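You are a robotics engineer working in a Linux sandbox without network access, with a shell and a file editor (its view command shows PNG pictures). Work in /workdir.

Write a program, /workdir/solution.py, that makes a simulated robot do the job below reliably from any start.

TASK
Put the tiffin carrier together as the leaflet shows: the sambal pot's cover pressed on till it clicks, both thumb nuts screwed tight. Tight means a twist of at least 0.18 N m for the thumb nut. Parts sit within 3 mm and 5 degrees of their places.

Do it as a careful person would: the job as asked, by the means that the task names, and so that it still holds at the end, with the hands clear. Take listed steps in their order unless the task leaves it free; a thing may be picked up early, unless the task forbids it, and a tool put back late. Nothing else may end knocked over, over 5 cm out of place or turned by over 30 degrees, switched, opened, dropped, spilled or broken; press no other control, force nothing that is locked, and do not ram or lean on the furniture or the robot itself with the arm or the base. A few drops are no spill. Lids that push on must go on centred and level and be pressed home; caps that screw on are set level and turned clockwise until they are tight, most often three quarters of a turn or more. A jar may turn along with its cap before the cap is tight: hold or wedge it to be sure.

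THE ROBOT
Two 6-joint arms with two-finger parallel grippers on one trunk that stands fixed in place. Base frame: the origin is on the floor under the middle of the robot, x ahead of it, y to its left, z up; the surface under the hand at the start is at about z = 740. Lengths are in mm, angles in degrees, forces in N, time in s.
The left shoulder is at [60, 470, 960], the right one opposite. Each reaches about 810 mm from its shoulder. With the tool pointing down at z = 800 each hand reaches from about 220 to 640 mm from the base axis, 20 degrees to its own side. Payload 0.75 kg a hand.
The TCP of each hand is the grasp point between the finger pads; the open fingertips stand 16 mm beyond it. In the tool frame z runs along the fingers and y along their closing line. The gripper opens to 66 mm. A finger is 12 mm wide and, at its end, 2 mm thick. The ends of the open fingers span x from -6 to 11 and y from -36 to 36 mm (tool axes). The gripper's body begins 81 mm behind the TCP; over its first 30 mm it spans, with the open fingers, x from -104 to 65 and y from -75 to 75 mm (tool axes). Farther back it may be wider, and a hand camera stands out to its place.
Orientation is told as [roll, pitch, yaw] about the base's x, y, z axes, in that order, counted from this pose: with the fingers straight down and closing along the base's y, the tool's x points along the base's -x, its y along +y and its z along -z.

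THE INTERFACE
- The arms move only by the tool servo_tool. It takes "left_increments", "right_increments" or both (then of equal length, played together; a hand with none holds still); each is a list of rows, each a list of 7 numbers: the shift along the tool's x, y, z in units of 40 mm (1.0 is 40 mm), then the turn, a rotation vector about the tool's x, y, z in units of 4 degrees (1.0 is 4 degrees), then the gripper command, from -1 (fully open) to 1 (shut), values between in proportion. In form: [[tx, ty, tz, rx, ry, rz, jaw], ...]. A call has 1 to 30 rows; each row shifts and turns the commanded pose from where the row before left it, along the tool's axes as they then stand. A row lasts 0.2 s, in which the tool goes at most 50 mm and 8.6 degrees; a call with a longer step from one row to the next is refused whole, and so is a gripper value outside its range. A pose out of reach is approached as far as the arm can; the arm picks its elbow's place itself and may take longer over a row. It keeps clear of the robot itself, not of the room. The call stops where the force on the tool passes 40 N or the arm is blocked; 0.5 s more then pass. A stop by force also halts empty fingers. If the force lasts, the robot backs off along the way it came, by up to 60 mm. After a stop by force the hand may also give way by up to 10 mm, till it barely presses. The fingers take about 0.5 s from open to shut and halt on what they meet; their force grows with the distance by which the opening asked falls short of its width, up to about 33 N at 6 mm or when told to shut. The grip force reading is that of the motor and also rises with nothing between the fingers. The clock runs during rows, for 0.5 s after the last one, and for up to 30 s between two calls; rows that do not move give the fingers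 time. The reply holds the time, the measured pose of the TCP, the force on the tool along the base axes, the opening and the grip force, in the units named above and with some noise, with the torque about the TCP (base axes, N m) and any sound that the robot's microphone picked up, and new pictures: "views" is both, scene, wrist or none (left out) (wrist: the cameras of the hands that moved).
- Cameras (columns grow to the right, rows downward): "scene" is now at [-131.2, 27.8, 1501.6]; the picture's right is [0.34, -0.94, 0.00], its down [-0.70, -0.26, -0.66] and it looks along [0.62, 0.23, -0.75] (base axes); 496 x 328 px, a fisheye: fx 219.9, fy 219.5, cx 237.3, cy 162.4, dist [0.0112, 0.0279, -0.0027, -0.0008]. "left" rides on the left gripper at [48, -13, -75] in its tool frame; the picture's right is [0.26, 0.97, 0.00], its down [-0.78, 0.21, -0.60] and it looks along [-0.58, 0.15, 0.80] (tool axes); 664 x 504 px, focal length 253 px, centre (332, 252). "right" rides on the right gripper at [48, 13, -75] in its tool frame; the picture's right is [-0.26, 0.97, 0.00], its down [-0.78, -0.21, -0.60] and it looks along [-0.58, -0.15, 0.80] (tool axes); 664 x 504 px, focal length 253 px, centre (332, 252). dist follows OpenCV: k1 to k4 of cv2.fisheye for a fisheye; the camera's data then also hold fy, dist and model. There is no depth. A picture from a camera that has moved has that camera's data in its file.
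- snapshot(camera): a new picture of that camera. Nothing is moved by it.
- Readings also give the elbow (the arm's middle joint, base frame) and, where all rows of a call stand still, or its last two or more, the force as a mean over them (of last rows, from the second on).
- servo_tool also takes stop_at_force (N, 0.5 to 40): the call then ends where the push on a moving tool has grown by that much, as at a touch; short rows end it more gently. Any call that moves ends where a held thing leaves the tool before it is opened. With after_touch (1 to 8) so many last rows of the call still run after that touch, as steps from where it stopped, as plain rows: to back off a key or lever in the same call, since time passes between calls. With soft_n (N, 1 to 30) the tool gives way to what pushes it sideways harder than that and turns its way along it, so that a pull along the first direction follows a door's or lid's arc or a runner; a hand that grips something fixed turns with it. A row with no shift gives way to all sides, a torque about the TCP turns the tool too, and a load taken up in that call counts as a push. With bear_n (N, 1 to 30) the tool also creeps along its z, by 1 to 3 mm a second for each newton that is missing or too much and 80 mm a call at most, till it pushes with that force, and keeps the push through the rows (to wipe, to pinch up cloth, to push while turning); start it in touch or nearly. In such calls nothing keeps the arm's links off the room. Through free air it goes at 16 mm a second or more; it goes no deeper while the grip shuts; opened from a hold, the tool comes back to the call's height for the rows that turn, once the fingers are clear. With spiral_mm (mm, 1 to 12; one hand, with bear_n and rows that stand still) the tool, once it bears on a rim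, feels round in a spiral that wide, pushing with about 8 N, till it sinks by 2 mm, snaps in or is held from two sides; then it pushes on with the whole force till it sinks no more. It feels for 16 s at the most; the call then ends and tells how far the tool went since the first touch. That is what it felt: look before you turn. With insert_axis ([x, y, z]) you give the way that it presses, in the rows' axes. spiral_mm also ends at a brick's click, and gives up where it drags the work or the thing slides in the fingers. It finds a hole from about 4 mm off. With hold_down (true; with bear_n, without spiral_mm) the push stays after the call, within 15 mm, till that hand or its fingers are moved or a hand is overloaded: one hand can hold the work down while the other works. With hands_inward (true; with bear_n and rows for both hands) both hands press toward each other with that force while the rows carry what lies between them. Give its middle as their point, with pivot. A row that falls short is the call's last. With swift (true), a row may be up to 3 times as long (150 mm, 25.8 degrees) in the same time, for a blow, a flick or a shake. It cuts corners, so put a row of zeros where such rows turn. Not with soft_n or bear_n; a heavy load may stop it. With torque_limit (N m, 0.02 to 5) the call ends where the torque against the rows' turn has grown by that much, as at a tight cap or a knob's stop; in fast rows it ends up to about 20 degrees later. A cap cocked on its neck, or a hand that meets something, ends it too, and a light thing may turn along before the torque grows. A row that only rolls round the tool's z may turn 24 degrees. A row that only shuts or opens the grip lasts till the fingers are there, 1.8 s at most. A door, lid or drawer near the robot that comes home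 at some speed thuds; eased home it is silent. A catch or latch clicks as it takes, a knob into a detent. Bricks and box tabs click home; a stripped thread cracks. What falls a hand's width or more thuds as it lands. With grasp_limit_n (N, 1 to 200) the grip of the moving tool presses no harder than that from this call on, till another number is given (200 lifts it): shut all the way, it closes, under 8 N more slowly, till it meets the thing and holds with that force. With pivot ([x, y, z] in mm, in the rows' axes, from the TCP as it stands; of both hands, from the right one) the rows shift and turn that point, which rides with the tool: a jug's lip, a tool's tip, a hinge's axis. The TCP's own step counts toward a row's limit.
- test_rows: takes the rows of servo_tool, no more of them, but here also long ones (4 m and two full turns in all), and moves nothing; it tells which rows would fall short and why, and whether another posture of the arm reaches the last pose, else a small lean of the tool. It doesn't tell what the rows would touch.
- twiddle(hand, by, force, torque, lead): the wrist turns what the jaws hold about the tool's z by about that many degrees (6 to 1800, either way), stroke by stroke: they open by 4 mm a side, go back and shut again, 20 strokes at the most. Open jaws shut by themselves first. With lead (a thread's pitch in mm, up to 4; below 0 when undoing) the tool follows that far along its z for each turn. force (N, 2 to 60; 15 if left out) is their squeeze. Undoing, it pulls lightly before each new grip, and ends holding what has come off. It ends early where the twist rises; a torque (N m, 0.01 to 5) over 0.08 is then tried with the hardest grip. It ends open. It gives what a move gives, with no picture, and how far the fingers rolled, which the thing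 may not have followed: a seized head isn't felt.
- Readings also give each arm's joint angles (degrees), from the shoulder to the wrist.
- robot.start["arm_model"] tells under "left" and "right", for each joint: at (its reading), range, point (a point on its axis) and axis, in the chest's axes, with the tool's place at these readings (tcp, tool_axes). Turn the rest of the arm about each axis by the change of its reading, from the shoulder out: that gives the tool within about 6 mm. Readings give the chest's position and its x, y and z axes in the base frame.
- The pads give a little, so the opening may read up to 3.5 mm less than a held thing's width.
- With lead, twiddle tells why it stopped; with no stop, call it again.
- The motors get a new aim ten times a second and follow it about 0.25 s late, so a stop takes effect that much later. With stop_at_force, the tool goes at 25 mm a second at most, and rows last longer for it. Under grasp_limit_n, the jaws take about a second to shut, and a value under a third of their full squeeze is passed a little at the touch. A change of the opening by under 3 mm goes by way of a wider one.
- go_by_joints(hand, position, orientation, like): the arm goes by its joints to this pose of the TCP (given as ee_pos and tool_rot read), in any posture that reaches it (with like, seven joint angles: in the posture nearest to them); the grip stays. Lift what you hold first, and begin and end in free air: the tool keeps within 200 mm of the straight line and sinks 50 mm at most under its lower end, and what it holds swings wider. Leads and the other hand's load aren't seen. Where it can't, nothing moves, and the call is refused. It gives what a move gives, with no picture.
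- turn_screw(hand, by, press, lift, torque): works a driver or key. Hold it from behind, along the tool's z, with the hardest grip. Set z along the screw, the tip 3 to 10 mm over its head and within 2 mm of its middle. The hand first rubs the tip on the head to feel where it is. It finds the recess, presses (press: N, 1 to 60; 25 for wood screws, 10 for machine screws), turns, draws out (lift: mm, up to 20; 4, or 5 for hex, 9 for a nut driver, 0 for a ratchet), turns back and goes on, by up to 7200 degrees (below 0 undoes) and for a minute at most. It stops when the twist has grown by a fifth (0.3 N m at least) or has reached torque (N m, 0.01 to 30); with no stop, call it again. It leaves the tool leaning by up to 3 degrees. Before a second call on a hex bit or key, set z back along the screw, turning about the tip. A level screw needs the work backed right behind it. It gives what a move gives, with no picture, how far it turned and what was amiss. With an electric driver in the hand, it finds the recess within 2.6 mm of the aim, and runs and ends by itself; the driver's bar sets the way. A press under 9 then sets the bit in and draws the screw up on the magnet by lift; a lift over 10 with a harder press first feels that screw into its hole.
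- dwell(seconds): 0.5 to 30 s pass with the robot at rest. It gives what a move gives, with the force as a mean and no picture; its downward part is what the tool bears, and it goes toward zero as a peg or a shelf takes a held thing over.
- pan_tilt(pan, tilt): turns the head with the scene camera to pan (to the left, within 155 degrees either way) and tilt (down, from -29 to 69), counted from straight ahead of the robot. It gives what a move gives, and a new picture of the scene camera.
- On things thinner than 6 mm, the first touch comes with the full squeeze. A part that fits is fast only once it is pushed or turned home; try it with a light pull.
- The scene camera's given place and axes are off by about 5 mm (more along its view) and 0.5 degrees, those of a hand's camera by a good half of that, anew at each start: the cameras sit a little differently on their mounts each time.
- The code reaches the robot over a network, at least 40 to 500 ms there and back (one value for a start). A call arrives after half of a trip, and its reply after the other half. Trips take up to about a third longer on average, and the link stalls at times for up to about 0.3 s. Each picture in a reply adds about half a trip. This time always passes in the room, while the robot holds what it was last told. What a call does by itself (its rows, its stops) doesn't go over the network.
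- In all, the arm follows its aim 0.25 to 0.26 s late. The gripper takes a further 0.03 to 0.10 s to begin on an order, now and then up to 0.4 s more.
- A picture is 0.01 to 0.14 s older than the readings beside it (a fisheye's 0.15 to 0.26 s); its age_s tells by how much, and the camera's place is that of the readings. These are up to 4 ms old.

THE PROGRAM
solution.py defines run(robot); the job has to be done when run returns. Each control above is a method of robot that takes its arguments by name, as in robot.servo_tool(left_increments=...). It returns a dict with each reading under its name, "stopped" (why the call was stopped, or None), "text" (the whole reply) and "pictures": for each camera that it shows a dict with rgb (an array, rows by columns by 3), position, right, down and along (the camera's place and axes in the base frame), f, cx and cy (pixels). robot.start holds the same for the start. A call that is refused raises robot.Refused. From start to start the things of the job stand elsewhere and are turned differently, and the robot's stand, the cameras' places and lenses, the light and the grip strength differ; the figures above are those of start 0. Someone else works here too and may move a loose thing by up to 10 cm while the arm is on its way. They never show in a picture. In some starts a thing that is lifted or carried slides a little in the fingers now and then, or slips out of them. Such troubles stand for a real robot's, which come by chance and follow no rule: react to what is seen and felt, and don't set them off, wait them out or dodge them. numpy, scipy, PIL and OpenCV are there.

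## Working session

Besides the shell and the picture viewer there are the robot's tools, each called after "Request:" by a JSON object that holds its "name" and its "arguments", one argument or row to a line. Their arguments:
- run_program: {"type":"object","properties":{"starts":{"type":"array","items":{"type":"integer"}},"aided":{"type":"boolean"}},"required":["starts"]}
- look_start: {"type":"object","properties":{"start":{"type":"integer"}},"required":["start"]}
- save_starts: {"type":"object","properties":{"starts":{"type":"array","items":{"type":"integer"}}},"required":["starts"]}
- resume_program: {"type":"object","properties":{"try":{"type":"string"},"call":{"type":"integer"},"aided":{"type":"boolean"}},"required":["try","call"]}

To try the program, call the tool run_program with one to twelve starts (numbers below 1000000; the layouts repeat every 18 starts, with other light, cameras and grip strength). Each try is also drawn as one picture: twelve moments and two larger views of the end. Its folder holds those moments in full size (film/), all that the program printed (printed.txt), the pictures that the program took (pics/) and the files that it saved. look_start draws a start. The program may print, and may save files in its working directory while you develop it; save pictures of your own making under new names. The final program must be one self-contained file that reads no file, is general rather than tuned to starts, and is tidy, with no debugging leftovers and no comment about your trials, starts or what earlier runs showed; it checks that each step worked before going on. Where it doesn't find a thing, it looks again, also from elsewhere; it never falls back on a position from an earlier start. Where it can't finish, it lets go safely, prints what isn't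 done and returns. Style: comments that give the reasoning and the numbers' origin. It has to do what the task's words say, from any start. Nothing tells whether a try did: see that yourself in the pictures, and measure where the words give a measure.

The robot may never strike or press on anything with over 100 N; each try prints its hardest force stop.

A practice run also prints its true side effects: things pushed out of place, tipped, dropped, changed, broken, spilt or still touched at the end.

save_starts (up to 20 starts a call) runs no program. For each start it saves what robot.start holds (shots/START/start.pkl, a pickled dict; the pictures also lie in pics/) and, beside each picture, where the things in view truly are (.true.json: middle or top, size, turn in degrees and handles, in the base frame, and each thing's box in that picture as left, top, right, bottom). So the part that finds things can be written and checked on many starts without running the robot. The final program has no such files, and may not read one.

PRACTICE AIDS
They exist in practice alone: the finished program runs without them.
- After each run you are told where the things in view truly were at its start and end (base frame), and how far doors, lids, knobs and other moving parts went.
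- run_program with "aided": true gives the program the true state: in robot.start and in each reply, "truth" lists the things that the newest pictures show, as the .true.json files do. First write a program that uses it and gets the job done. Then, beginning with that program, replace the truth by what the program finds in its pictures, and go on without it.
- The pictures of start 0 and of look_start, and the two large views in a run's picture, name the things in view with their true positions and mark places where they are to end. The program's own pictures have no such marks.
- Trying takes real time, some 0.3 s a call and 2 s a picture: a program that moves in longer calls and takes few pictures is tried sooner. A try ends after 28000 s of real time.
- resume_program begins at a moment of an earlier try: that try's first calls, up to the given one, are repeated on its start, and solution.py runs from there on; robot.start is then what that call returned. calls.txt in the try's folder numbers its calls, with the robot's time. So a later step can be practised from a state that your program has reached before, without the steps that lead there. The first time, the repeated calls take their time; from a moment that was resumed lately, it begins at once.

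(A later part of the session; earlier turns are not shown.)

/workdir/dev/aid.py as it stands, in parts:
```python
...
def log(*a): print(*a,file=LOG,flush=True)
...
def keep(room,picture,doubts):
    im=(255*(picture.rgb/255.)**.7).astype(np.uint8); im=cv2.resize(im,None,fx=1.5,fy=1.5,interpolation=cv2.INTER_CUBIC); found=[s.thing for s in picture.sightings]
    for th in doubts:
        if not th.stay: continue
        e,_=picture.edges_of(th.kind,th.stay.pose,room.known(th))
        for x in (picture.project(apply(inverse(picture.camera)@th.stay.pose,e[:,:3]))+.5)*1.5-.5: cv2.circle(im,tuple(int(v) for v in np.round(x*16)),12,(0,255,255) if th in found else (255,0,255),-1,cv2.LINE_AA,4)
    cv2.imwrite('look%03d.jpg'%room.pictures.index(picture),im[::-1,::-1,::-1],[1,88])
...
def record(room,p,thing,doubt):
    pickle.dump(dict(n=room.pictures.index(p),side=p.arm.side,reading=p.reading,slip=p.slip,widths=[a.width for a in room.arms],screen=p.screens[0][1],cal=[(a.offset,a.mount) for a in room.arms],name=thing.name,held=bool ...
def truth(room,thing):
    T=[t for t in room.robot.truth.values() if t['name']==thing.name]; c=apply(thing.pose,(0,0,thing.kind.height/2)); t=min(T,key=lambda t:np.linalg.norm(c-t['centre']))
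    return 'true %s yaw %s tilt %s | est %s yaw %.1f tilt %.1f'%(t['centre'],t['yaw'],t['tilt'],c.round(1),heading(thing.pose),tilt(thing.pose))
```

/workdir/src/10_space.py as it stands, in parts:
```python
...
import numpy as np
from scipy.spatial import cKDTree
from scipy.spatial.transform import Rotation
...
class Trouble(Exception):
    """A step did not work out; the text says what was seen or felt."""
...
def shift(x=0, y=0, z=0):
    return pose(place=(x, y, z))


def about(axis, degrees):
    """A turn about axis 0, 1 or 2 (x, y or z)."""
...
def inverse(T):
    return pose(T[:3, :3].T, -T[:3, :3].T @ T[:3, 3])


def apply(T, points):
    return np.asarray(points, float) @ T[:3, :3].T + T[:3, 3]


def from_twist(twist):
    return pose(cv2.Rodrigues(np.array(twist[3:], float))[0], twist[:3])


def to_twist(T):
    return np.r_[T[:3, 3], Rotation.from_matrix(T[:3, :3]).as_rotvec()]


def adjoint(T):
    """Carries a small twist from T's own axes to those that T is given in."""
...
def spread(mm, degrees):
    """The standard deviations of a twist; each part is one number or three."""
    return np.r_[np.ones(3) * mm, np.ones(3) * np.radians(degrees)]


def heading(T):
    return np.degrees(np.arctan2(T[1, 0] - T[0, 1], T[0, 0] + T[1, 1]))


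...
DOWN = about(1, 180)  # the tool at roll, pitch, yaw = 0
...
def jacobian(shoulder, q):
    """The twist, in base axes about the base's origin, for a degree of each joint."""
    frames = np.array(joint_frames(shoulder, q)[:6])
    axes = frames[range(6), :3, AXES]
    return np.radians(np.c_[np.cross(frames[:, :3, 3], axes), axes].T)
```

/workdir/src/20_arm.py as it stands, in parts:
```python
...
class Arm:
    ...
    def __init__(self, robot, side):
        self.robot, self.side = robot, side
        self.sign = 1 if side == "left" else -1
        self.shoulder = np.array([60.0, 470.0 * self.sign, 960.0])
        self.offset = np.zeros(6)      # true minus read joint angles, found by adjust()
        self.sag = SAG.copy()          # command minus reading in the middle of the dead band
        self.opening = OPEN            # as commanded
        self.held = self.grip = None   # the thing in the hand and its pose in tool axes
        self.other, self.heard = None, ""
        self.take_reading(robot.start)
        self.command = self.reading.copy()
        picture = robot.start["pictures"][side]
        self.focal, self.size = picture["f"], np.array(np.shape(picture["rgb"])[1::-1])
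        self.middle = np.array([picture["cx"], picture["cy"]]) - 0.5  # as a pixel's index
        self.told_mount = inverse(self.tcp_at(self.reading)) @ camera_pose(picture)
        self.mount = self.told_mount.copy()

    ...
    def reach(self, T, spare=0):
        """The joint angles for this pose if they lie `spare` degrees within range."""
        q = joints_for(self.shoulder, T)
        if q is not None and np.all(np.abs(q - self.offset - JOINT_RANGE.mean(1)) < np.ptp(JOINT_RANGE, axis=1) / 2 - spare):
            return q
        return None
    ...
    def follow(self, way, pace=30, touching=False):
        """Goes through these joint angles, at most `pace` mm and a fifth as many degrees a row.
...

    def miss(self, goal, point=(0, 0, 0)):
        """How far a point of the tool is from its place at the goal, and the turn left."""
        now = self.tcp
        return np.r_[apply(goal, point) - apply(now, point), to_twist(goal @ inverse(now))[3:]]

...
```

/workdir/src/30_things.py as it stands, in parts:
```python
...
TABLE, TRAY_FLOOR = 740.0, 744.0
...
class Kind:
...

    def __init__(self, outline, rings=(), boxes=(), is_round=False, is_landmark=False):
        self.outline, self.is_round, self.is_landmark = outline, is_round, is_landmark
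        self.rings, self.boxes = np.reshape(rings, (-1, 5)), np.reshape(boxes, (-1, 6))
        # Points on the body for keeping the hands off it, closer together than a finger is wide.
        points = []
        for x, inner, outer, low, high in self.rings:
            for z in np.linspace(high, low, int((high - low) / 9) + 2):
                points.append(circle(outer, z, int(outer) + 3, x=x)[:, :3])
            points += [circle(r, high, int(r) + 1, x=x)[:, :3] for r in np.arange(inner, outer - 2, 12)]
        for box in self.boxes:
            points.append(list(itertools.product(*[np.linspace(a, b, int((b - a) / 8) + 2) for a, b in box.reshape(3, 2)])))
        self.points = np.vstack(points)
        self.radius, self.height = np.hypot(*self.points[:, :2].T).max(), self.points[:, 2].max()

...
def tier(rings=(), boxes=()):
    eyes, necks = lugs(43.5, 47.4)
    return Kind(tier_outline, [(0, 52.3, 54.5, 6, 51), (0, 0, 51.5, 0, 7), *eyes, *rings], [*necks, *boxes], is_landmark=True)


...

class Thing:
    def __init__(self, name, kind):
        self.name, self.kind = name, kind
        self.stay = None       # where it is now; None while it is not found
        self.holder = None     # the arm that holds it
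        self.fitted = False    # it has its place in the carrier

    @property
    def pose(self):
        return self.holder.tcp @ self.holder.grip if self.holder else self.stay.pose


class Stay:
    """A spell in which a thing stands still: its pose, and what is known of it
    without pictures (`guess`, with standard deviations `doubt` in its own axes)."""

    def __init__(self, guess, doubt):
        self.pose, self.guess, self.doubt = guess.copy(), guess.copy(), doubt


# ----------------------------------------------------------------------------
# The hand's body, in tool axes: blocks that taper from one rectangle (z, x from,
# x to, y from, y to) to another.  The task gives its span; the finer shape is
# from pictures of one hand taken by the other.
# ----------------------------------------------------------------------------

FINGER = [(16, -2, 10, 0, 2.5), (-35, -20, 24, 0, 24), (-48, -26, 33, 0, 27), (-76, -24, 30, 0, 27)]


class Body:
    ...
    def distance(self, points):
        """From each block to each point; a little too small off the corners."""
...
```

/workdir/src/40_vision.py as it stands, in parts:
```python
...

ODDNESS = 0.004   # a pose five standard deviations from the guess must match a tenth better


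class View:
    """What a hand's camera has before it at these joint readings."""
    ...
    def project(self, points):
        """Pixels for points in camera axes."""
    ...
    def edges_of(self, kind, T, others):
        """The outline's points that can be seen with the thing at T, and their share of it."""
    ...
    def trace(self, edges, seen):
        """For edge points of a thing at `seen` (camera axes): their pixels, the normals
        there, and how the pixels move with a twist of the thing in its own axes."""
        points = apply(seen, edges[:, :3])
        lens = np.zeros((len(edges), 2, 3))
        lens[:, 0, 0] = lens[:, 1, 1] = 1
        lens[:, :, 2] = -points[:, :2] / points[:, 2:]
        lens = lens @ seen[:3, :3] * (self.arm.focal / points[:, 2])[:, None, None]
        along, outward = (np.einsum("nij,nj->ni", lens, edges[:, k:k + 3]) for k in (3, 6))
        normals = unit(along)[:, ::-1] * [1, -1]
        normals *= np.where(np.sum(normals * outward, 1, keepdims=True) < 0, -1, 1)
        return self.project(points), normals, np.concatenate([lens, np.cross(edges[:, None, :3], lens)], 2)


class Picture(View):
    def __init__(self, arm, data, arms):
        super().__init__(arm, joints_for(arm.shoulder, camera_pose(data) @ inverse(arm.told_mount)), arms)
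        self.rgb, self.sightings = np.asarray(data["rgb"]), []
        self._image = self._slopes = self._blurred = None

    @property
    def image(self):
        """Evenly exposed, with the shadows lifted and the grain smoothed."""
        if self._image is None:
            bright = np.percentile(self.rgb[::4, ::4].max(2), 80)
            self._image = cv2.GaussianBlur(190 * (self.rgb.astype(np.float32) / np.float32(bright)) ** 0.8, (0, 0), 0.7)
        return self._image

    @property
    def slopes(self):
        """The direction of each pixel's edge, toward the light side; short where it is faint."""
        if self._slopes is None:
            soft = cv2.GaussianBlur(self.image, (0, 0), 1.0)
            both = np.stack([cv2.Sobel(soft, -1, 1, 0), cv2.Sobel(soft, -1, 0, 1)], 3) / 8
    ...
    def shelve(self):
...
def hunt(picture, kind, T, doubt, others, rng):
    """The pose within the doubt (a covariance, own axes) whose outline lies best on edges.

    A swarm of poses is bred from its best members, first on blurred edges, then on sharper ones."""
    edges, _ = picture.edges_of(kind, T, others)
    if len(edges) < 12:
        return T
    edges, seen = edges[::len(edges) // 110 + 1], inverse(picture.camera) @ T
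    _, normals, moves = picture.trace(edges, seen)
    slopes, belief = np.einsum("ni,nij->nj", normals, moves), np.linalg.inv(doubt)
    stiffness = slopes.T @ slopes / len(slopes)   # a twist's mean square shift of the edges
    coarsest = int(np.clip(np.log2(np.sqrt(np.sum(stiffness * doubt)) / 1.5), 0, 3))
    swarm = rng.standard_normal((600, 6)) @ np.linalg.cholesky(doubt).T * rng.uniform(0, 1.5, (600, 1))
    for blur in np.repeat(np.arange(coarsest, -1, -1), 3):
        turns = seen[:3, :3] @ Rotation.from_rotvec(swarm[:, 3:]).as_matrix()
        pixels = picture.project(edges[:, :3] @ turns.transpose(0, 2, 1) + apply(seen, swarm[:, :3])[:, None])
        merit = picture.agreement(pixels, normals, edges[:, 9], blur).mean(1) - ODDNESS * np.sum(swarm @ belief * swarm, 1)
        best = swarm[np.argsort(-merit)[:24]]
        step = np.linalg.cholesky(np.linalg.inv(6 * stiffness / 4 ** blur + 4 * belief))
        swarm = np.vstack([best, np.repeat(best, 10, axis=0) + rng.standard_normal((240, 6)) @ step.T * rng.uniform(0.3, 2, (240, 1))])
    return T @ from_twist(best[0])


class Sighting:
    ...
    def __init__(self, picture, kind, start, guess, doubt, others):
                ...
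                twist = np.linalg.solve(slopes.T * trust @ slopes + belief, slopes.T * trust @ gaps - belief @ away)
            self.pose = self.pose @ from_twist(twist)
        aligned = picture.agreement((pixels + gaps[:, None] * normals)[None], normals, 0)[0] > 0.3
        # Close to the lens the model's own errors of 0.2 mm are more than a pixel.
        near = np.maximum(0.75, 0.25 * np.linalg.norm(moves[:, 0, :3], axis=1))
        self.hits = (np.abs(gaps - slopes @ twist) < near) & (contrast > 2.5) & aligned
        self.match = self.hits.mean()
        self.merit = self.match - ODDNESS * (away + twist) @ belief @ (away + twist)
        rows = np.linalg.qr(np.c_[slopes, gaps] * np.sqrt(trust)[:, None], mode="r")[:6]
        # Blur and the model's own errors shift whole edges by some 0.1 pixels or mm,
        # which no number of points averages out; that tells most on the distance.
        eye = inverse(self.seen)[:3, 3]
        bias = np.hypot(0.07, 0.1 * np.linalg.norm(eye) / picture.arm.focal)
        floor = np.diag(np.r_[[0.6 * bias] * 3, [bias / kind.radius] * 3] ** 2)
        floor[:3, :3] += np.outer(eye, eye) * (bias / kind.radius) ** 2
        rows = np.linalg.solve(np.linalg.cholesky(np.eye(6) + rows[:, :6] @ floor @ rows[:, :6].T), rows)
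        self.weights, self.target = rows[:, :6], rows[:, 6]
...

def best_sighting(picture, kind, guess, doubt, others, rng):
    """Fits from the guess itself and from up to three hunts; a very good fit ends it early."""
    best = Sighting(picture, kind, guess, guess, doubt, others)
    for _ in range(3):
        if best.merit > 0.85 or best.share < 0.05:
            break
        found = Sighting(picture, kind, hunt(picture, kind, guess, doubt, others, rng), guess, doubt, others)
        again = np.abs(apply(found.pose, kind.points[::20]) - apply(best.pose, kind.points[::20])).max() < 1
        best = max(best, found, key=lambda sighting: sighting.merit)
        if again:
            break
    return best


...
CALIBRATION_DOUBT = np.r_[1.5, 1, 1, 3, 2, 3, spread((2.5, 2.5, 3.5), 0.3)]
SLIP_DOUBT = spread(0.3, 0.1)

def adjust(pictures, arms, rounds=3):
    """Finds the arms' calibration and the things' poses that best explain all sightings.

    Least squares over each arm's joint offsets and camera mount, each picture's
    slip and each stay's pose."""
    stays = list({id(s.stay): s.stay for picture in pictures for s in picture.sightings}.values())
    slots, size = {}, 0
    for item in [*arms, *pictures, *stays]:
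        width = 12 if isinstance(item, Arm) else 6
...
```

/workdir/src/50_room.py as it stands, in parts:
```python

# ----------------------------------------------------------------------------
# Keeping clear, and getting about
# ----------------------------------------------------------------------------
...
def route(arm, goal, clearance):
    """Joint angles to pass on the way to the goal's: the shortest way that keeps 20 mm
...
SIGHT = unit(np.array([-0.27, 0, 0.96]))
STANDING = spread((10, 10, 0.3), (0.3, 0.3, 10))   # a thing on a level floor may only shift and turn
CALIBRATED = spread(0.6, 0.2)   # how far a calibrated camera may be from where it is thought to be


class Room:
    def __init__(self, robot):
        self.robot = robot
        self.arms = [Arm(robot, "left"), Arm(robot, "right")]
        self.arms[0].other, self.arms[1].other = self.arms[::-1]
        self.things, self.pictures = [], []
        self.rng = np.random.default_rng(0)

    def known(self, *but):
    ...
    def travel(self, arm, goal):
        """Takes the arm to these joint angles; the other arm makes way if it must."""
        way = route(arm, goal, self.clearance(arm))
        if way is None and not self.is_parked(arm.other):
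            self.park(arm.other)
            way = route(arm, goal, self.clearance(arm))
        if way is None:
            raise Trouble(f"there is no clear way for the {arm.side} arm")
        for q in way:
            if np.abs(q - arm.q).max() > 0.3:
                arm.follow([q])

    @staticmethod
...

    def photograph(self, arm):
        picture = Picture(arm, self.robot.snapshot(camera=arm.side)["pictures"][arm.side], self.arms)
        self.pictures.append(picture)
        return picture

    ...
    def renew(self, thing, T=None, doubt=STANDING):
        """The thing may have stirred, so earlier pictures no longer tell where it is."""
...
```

View /tmp/m.png

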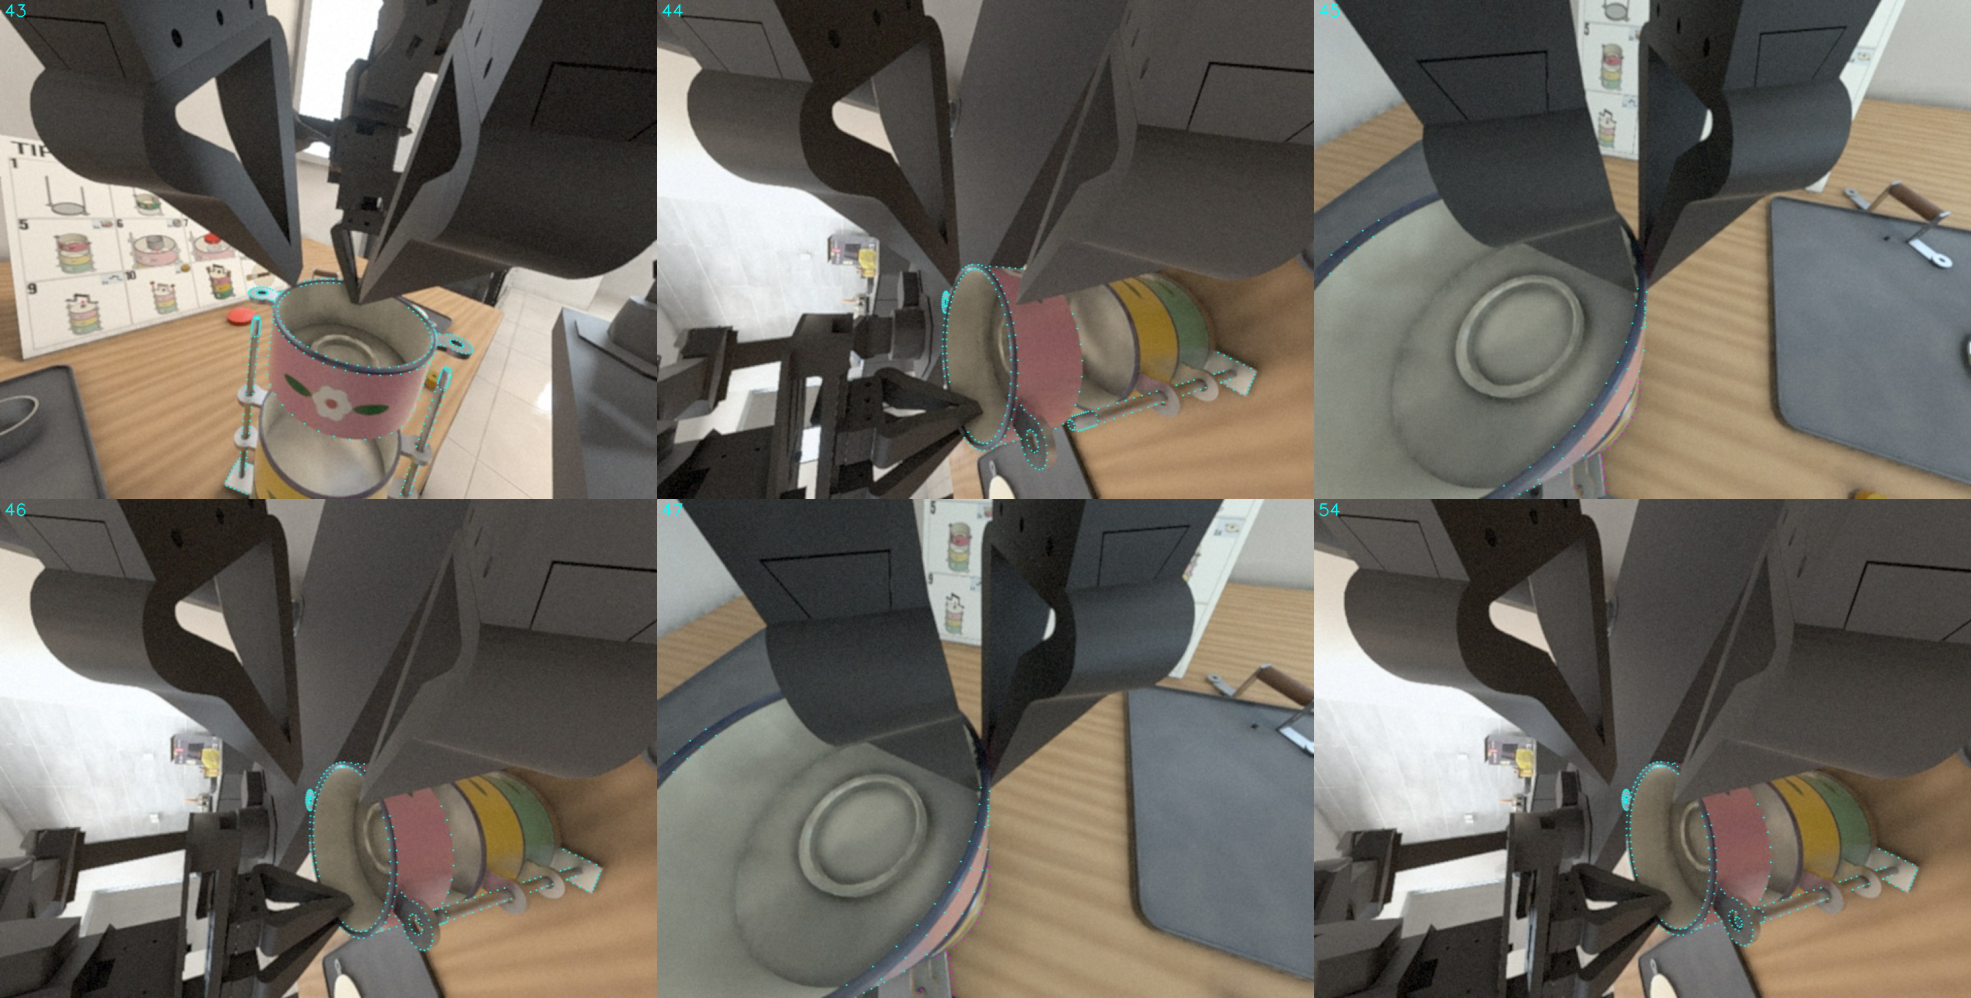

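```bash
cd /workdir; cp -r src /tmp/src_v1; python3 - <<'EOF'
import re
p='src/10_space.py'; s=open(p).read()
s=s.replace("from scipy.spatial import cKDTree","from scipy.linalg import cho_factor, cho_solve\nfrom scipy.spatial import cKDTree")
open(p,'w').write(s)

p='src/30_things.py'; s=open(p).read()
a=s.index("class Thing:"); b=s.index("# ----------------------------------------------------------------------------\n# The hand's body")
s=s[:a]+'''class Thing:
    def __init__(self, name, kind):
        self.name, self.kind = name, kind
        self.stay = None       # where it is now; None while it is not found
        self.holder = None     # the arm that holds it
        self.seat = None       # its pose in the frame's axes, once it is fitted

    @property
    def pose(self):
        return self.holder.tcp @ self.holder.grip if self.holder else self.stay.pose


class Stay:
    """A spell in which a thing stands still: its pose, and what is known of it without
    pictures.  That is `guess`, in the axes of the stay `base` if it rides on another thing,
    and `doubt`, given as standard deviations or as a covariance in its own axes."""

    def __init__(self, guess, doubt, base=None):
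        self.guess, self.base = guess.copy(), base
        self.doubt = doubt if doubt.ndim == 2 else np.diag(doubt ** 2)
        self.pose = self.expected.copy()

    @property
    def expected(self):
        return self.base.pose @ self.guess if self.base else self.guess


'''+s[b:]
s=s.replace("is_round=False, is_landmark=False):\n        self.outline, self.is_round, self.is_landmark = outline, is_round, is_landmark","is_round=False):\n        self.outline, self.is_round = outline, is_round").replace(", is_landmark=True","")
open(p,'w').write(s)

p='src/40_vision.py'; s=open(p).read()
s=s.replace('''        return self.project(points), normals, np.concatenate([lens, np.cross(edges[:, None, :3], lens)], 2)

''','''        return self.project(points), normals, np.concatenate([lens, np.cross(edges[:, None, :3], lens)], 2)

    def tempered(self, rows, kind, seen):
        """Sums up a fit's rows (a twist's six columns first) in six rows, and weakens them:
        blur and the model's own errors shift whole edges by some 0.1 pixels or mm,
        which no number of points averages out.  That tells most on the distance."""
        rows, eye = np.linalg.qr(rows, mode="r")[:6], inverse(seen)[:3, 3]
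        bias = np.hypot(0.07, 0.1 * np.linalg.norm(eye) / self.arm.focal)
        floor = np.diag(np.r_[[0.6 * bias] * 3, [bias / kind.radius] * 3] ** 2)
        floor[:3, :3] += np.outer(eye, eye) * (bias / kind.radius) ** 2
        return np.linalg.solve(np.linalg.cholesky(np.eye(6) + rows[:, :6] @ floor @ rows[:, :6].T), rows)

    def foresee(self, thing, others):
        """The weights that a Sighting of the thing would have, with edges found to a pixel."""
        edges, _ = self.edges_of(thing.kind, thing.pose, others)
        if len(edges) < 2 * FEWEST:
            return np.zeros((6, 6))
        seen = inverse(self.camera) @ thing.pose
        _, normals, moves = self.trace(edges, seen)
        return self.tempered(np.einsum("ni,nij->nj", normals, moves), thing.kind, seen)

''')
s=s.replace("ODDNESS = 0.004   # a pose five standard deviations from the guess must match a tenth better","ODDNESS = 0.004   # a pose five standard deviations from the guess must match a tenth better\nFEWEST = 12       # a fit needs so many points of the outline: twice as many as it has unknowns")
s=s.replace("if len(edges) < 12:","if len(edges) < FEWEST:")
a=s.index("        rows = np.linalg.qr(np.c_[slopes, gaps]"); b=s.index("def best_sighting")
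s=s[:a]+'''        rows = picture.tempered(np.c_[slopes, gaps] * np.sqrt(trust)[:, None], kind, self.seen)
        self.weights, self.target = rows[:, :6], rows[:, 6]
        self.stay, self.misfit = None, None

    @property
    def is_good(self):
        return self.match > 0.55 and self.merit > 0.45


'''+s[b:]
s=s.replace("if best.merit > 0.85 or best.share < 0.05:","if best.merit > 0.85 or best.share < 0.02:")
a=s.index("def adjust(")
s=s[:a]+'''class Adjustment:
    """One round of least squares over each arm's joint offsets and camera mount, each
    picture's slip and each stay's pose.  It moves them all to what best explains the
    sightings, and then tells how sure they are."""

    def __init__(self, arms, pictures, stays):
        stays = [*stays, *[s.stay for picture in pictures for s in picture.sightings]]
        stays = list(dict.fromkeys(stays + [stay.base for stay in stays if stay.base]))
        self.slots, self.size = {}, 0
        for item in [*arms, *pictures, *stays]:
            self.slots[item] = self.size + np.arange(12 if item in arms else 6)
            self.size += len(self.slots[item])
        normal, pull = np.zeros((self.size, self.size)), np.zeros(self.size)

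        def add(items, rows, misfit, weight):
            slot = self.slot(items)
            normal[np.ix_(slot, slot)] += rows.T @ weight @ rows
            pull[slot] -= rows.T @ weight @ misfit

        for arm in arms:
            away = np.r_[arm.offset, to_twist(inverse(arm.told_mount) @ arm.mount)]
            add([arm], np.eye(12), away, np.diag(CALIBRATION_DOUBT ** -2))
        for stay in stays:
            # A thing may lean on a rim or a peg, so a guess that is far off loses its weight.
            away = to_twist(inverse(stay.expected) @ stay.pose)
            weight = np.linalg.inv(stay.doubt + np.diag(away ** 2) / 4)
            if stay.base:
                add([stay, stay.base], np.c_[np.eye(6), -adjoint(inverse(stay.guess))], away, weight)
            else:
                add([stay], np.eye(6), away, weight)
        for picture in pictures:
            add([picture], np.eye(6), picture.slip, np.diag(SLIP_DOUBT ** -2))
            for s, (local, slopes) in zip(picture.sightings, self.links(picture, [s.stay for s in picture.sightings])):
                misfit = s.weights @ to_twist(inverse(s.seen) @ local) - s.target
                # A sighting counts in full at first, and less if it then stays at odds with the rest.
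                s.misfit = 0 if s.misfit is None else misfit @ misfit
                add([picture.arm, picture, s.stay], s.weights @ slopes, misfit, np.eye(6) / (1 + s.misfit / 25))
        self.factor = cho_factor(normal, check_finite=False)
        step = cho_solve(self.factor, pull, check_finite=False)
        for arm in arms:
            arm.offset = arm.offset + step[self.slots[arm]][:6]
            arm.mount = arm.mount @ from_twist(step[self.slots[arm]][6:])
        for picture in pictures:
            picture.slip = picture.slip + step[self.slots[picture]]
        for stay in stays:
            stay.pose = stay.pose @ from_twist(step[self.slots[stay]])

    def slot(self, items):
        return np.concatenate([self.slots[item] for item in items])

    @staticmethod
    def links(picture, stays):
        """Each stay's pose in camera axes, and how that moves with the unknowns of arm, picture and stay."""
        arm, back = picture.arm, inverse(picture.camera)
        slopes = np.c_[adjoint(back) @ jacobian(arm.shoulder, picture.reading + arm.offset), np.eye(6), np.eye(6)]
        return [(back @ stay.pose, np.c_[-adjoint(inverse(back @ stay.pose)) @ slopes, np.eye(6)]) for stay in stays]

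    def covariance(self, *items):
        slot = self.slot(items)
        return cho_solve(self.factor, 1.0 * (np.arange(self.size)[:, None] == slot), check_finite=False)[slot]

    def doubt(self, picture, stay):
        """How unsure a stay's pose is as this camera sees it."""
        _, slopes = self.links(picture, [stay])[0]
        return slopes @ self.covariance(picture.arm, picture, stay) @ slopes.T
'''
open(p,'w').write(s)

p='src/50_room.py'; s=open(p).read()
a=s.index("    def photograph(self, arm):")
s=s[:a]+'''    def renew(self, thing, T, doubt):
        """The thing has moved or may have, so earlier pictures no longer tell where it is."""
        thing.stay = Stay(T, doubt)

    def stir(self, mm=1.0, degrees=0.7):
        """The carrier has been touched and may have slid by about so much."""
        frame = self.frame
        self.renew(frame, shift(*frame.pose[:2, 3], TABLE) @ about(2, heading(frame.pose)), standing(mm, degrees))
        for thing in self.fitted:
            thing.stay = Stay(thing.seat, PLAY, frame.stay)

    def adjust(self):
        pictures = [picture for picture in self.pictures[:-1] if picture.sightings]
        # The first pictures, from all over the table, and the latest are enough for the calibration.
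        pictures = pictures[:20] + pictures[20:][-40:] + self.pictures[-1:]
        return Adjustment(self.arms, pictures, [thing.stay for thing in self.known()])

    def photograph(self, arm):
        picture = Picture(arm, self.robot.snapshot(camera=arm.side)["pictures"][arm.side], self.arms)
        self.pictures.append(picture)
        return picture

    def sight(self, picture, thing):
        """Fits the thing's outline where it should be, and failing that in a wider round."""
        if thing.holder:
            thing.holder.grip = inverse(thing.holder.tcp) @ thing.stay.pose
        doubt = self.adjust().doubt(picture, thing.stay) + np.diag(spread(0.2, 0.1) ** 2)
        for wider in (1.5, 4):
            record(self, picture, thing, doubt * wider ** 2)
            sighting = best_sighting(picture, thing.kind, thing.stay.pose, doubt * wider ** 2, self.known(thing), self.rng)
            log('   look', len(self.pictures) - 1, picture.arm.side, thing.name, 'match %.2f share %.2f' % (sighting.match, sighting.share), to_twist(inverse(thing.stay.pose) @ sighting.pose) * [1, 1, 1, 57, 57, 57] if sighting.match else '', 'sd %.1f' % np.sqrt(np.trace(doubt[:3, :3])))
            if sighting.is_good:
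                sighting.stay = thing.stay
                picture.sightings.append(sighting)
                return True
        return False

    def look(self, arm, things):
        """Takes a picture and returns those of the things that are found in it."""
        picture = self.photograph(arm)
        found = [thing for thing in things if self.sight(picture, thing)]
        picture.shelve()
        for _ in range(3):
            self.belief = self.adjust()
        for thing in things:
            if thing.holder:
                thing.holder.grip = inverse(thing.holder.tcp) @ thing.stay.pose
        keep(self, picture, things, found)
        return found

    def viewpoints(self, arm, point):
        """Joint angles, drawn by lot, from which the arm's camera has this point before it."""
        toward = point - arm.shoulder
        facing_it, clearance = about(2, np.degrees(np.arctan2(toward[1], toward[0]))), self.clearance(arm)
        for lean, side, yaw, far in self.rng.uniform((-5, -45, -170, 115), (70, 45, 170, 270), (600, 4)):
            turn = (facing_it @ about(1, -lean) @ about(0, side) @ about(2, yaw) @ DOWN)[:3, :3]
            q = arm.reach(pose(turn, point - turn @ (arm.mount[:3, 3] + far * SIGHT)), 3)
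            if q is not None and clearance(q) > 20:
                yield q

    def measure(self, thing, bases, points, within, movers, views=1):
        """Looks till it is known within so many mm how these points of the thing (its axes)
        lie to the last of `bases`; the other bases help to find that one.

        Each time the view is taken that promises most.  The arms `movers` go where they
        are needed.  The thing has to show in at least so many `views`."""
        pair, seen, still = [thing, *bases[-1:]], [], list(self.arms)
        places = apply(thing.pose, points)
        moves = np.array([np.hstack([sign * adjoint(shift(*-place) @ part.pose)[:3] for part, sign in zip(pair, (1, -1))])
                          for place in places]) * [[1], [1], [0.5]]

        def blur(covariance):
            return np.sqrt(np.einsum("kij,jl,kil->k", moves, covariance, moves).max())

        def promise(arm, q):
            view = View(arm, q - arm.offset, self.arms)
            weights = block_diag(*[view.foresee(part, self.known(part)) for part in pair])
            camera = np.vstack([adjoint(inverse(part.pose) @ view.camera) for part in pair]) * CALIBRATED
            gain = covariance @ weights.T
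            noise = np.eye(len(weights)) + weights @ (covariance + camera @ camera.T) @ weights.T
            # Going somewhere has to be worth a sixth of the error, and more if it is far.
            effort = np.abs(q - arm.q).sum()
            return blur(covariance - gain @ np.linalg.solve(noise, gain.T)) * (1 + 0.15 * (effort > 0) + effort / 2500)

        self.belief = self.adjust()
        for _ in range(views + 5):
            covariance = self.belief.covariance(*[part.stay for part in pair])
            if blur(covariance) < within and seen.count(thing) >= views and pair[-1] in seen:
                log('  measured blur %.2f' % blur(covariance), *[truth(self, part) for part in pair])
                return
            choices = [(promise(arm, arm.q), arm, arm.q) for arm in still]
            if not choices or min(choice[0] for choice in choices) > min(within, 0.9 * blur(covariance)):
                choices += [(promise(arm, q), arm, q) for arm in movers
                            for q in itertools.islice(self.viewpoints(arm, places.mean(0)), 40)]
            for hope, arm, q in sorted(choices, key=lambda choice: choice[0])[:6]:
                way = route(arm, q, self.clearance(arm)) if np.any(q != arm.q) else []
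                if way is not None:
                    log('   view', arm.side, 'blur %.2f -> %.2f' % (blur(covariance), hope), 'moves' if way else 'stays')
                    arm.go(way)
                    seen += self.look(arm, [*bases, thing])
                    still = [other for other in still if other is not arm]
                    break
        if thing not in seen or pair[-1] not in seen or blur(self.belief.covariance(*[part.stay for part in pair])) > 2 * within:
            raise Trouble(f"the {thing.name if thing not in seen else pair[-1].name} is not to be seen where it should be")
'''
s=s.replace('''        for q in way:
            if np.abs(q - arm.q).max() > 0.3:
                arm.follow([q])
''','''        arm.go(way)
''').replace('''            for q in way:
                arm.follow([q])
''','''            arm.go(way)
''')
s=s.replace('''STANDING = spread((10, 10, 0.3), (0.3, 0.3, 10))   # a thing on a level floor may only shift and turn
CALIBRATED = spread(0.6, 0.2)   # how far a calibrated camera may be from where it is thought to be
''','''CALIBRATED = spread(0.8, 0.25)   # how far a calibrated camera may be from where it is thought to be
PLAY = spread((0.6, 0.6, 0.4), (0.4, 0.4, 0.6))   # an eye is 1 mm wider than its rod all round


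def standing(mm, degrees):
    """The doubt of a thing on a level floor: it may only shift and turn."""
    return spread((mm, mm, 0.3), (0.2, 0.2, degrees))
''')
s=s.replace("        self.things, self.pictures = [], []\n","        self.things, self.pictures, self.belief = [], [], None\n        self.frame, self.fitted = None, []\n")
open(p,'w').write(s)

p='src/10_space.py'; s=open(p).read()
s=s.replace("from scipy.linalg import cho_factor","from scipy.linalg import block_diag, cho_factor")
open(p,'w').write(s)
p='src/20_arm.py'; s=open(p).read()
s=s.replace('''    def miss(self, goal''','''    def go(self, way):
        """Goes through these joint angles and stops at each, so that no corner is cut."""
        for q in way:
            if np.abs(q - self.q).max() > 0.3:
                self.follow([q])

    def miss(self, goal''').replace("found by adjust()","found by Adjustment")
open(p,'w').write(s)
EOF
python3 - <<'EOF'
import pickle
L=pickle.load(open('/tmp/layouts.pkl','rb'))
l=L[0] if isinstance(L,list) else list(L.values())[0]
for t in l: print(t)
EOF
```

```text
{'name': 'tiffin frame', 'centre': [485.0, -21.0, 824.0], 'size': [160.0, 110.0, 169.0], 'yaw': -161.0, 'tilt': 0, 'foot_top_z': [740.0, 909.0]}
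{'name': 'green tiffin tier', 'centre': [394.0, 317.0, 770.0], 'size': [157.0, 110.0, 51.0], 'yaw': 161.0, 'tilt': 1, 'foot_top_z': [743.0, 798.0]}
{'name': 'yellow tiffin tier', 'centre': [583.0, 332.0, 770.0], 'size': [157.0, 110.0, 51.0], 'yaw': 177.0, 'tilt': 1, 'foot_top_z': [743.0, 798.0]}
{'name': 'pink tiffin tier', 'centre': [445.0, -245.0, 769.0], 'size': [157.0, 110.0, 51.0], 'yaw': 180.0, 'tilt': 0, 'foot_top_z': [744.0, 795.0]}
{'name': 'tier divider', 'centre': [423.0, 204.0, 762.0], 'size': [3.0, 101.0, 37.0], 'yaw': -88.0, 'tilt': 0, 'foot_top_z': [744.0, 781.0]}
{'name': 'sambal pot', 'centre': [555.0, 179.0, 759.0], 'size': [44.0, 44.0, 30.0], 'yaw': 168.0, 'tilt': 0, 'foot_top_z': [744.0, 774.0]}
{'name': 'tiffin lid', 'centre': [445.0, -405.0, 757.0], 'size': [157.0, 110.0, 26.0], 'yaw': 180.0, 'tilt': 0, 'foot_top_z': [744.0, 769.0]}
{'name': 'tiffin handle', 'centre': [637.0, -333.0, 769.0], 'size': [157.0, 18.0, 53.0], 'yaw': 34.0, 'tilt': 2, 'foot_top_z': [740.0, 798.0]}
{'name': 'sambal pot cover', 'centre': [628.0, -93.0, 746.0], 'size': [50.0, 50.0, 12.0], 'yaw': 173.0, 'tilt': 0, 'foot_top_z': [740.0, 751.0]}
{'name': 'thumb nut', 'centre': [328.0, 175.0, 748.0], 'size': [26.0, 26.0, 16.0], 'yaw': 121.0, 'tilt': 0, 'foot_top_z': [740.0, 756.0]}
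{'name': 'thumb nut', 'centre': [313.0, -237.0, 748.0], 'size': [26.0, 26.0, 16.0], 'yaw': -114.0, 'tilt': 0, 'foot_top_z': [740.0, 756.0]}
{'name': 'black tier tray', 'centre': [490.0, 286.0, 747.0], 'size': [320.0, 300.0, 14.0], 'yaw': -88.0, 'tilt': 0, 'foot_top_z': [740.0, 754.0]}
{'name': 'black lid tray', 'centre': [500.0, -330.0, 745.0], 'size': [320.0, 300.0, 11.0], 'yaw': -90.0, 'tilt': 0, 'foot_top_z': [740.0, 751.0]}
{'name': 'tiffin leaflet', 'centre': [780.0, -40.0, 873.0], 'size': [420.0, 193.0, 265.0], 'yaw': -90.0, 'tilt': 0, 'foot_top_z': [740.0, 1005.0]}
```

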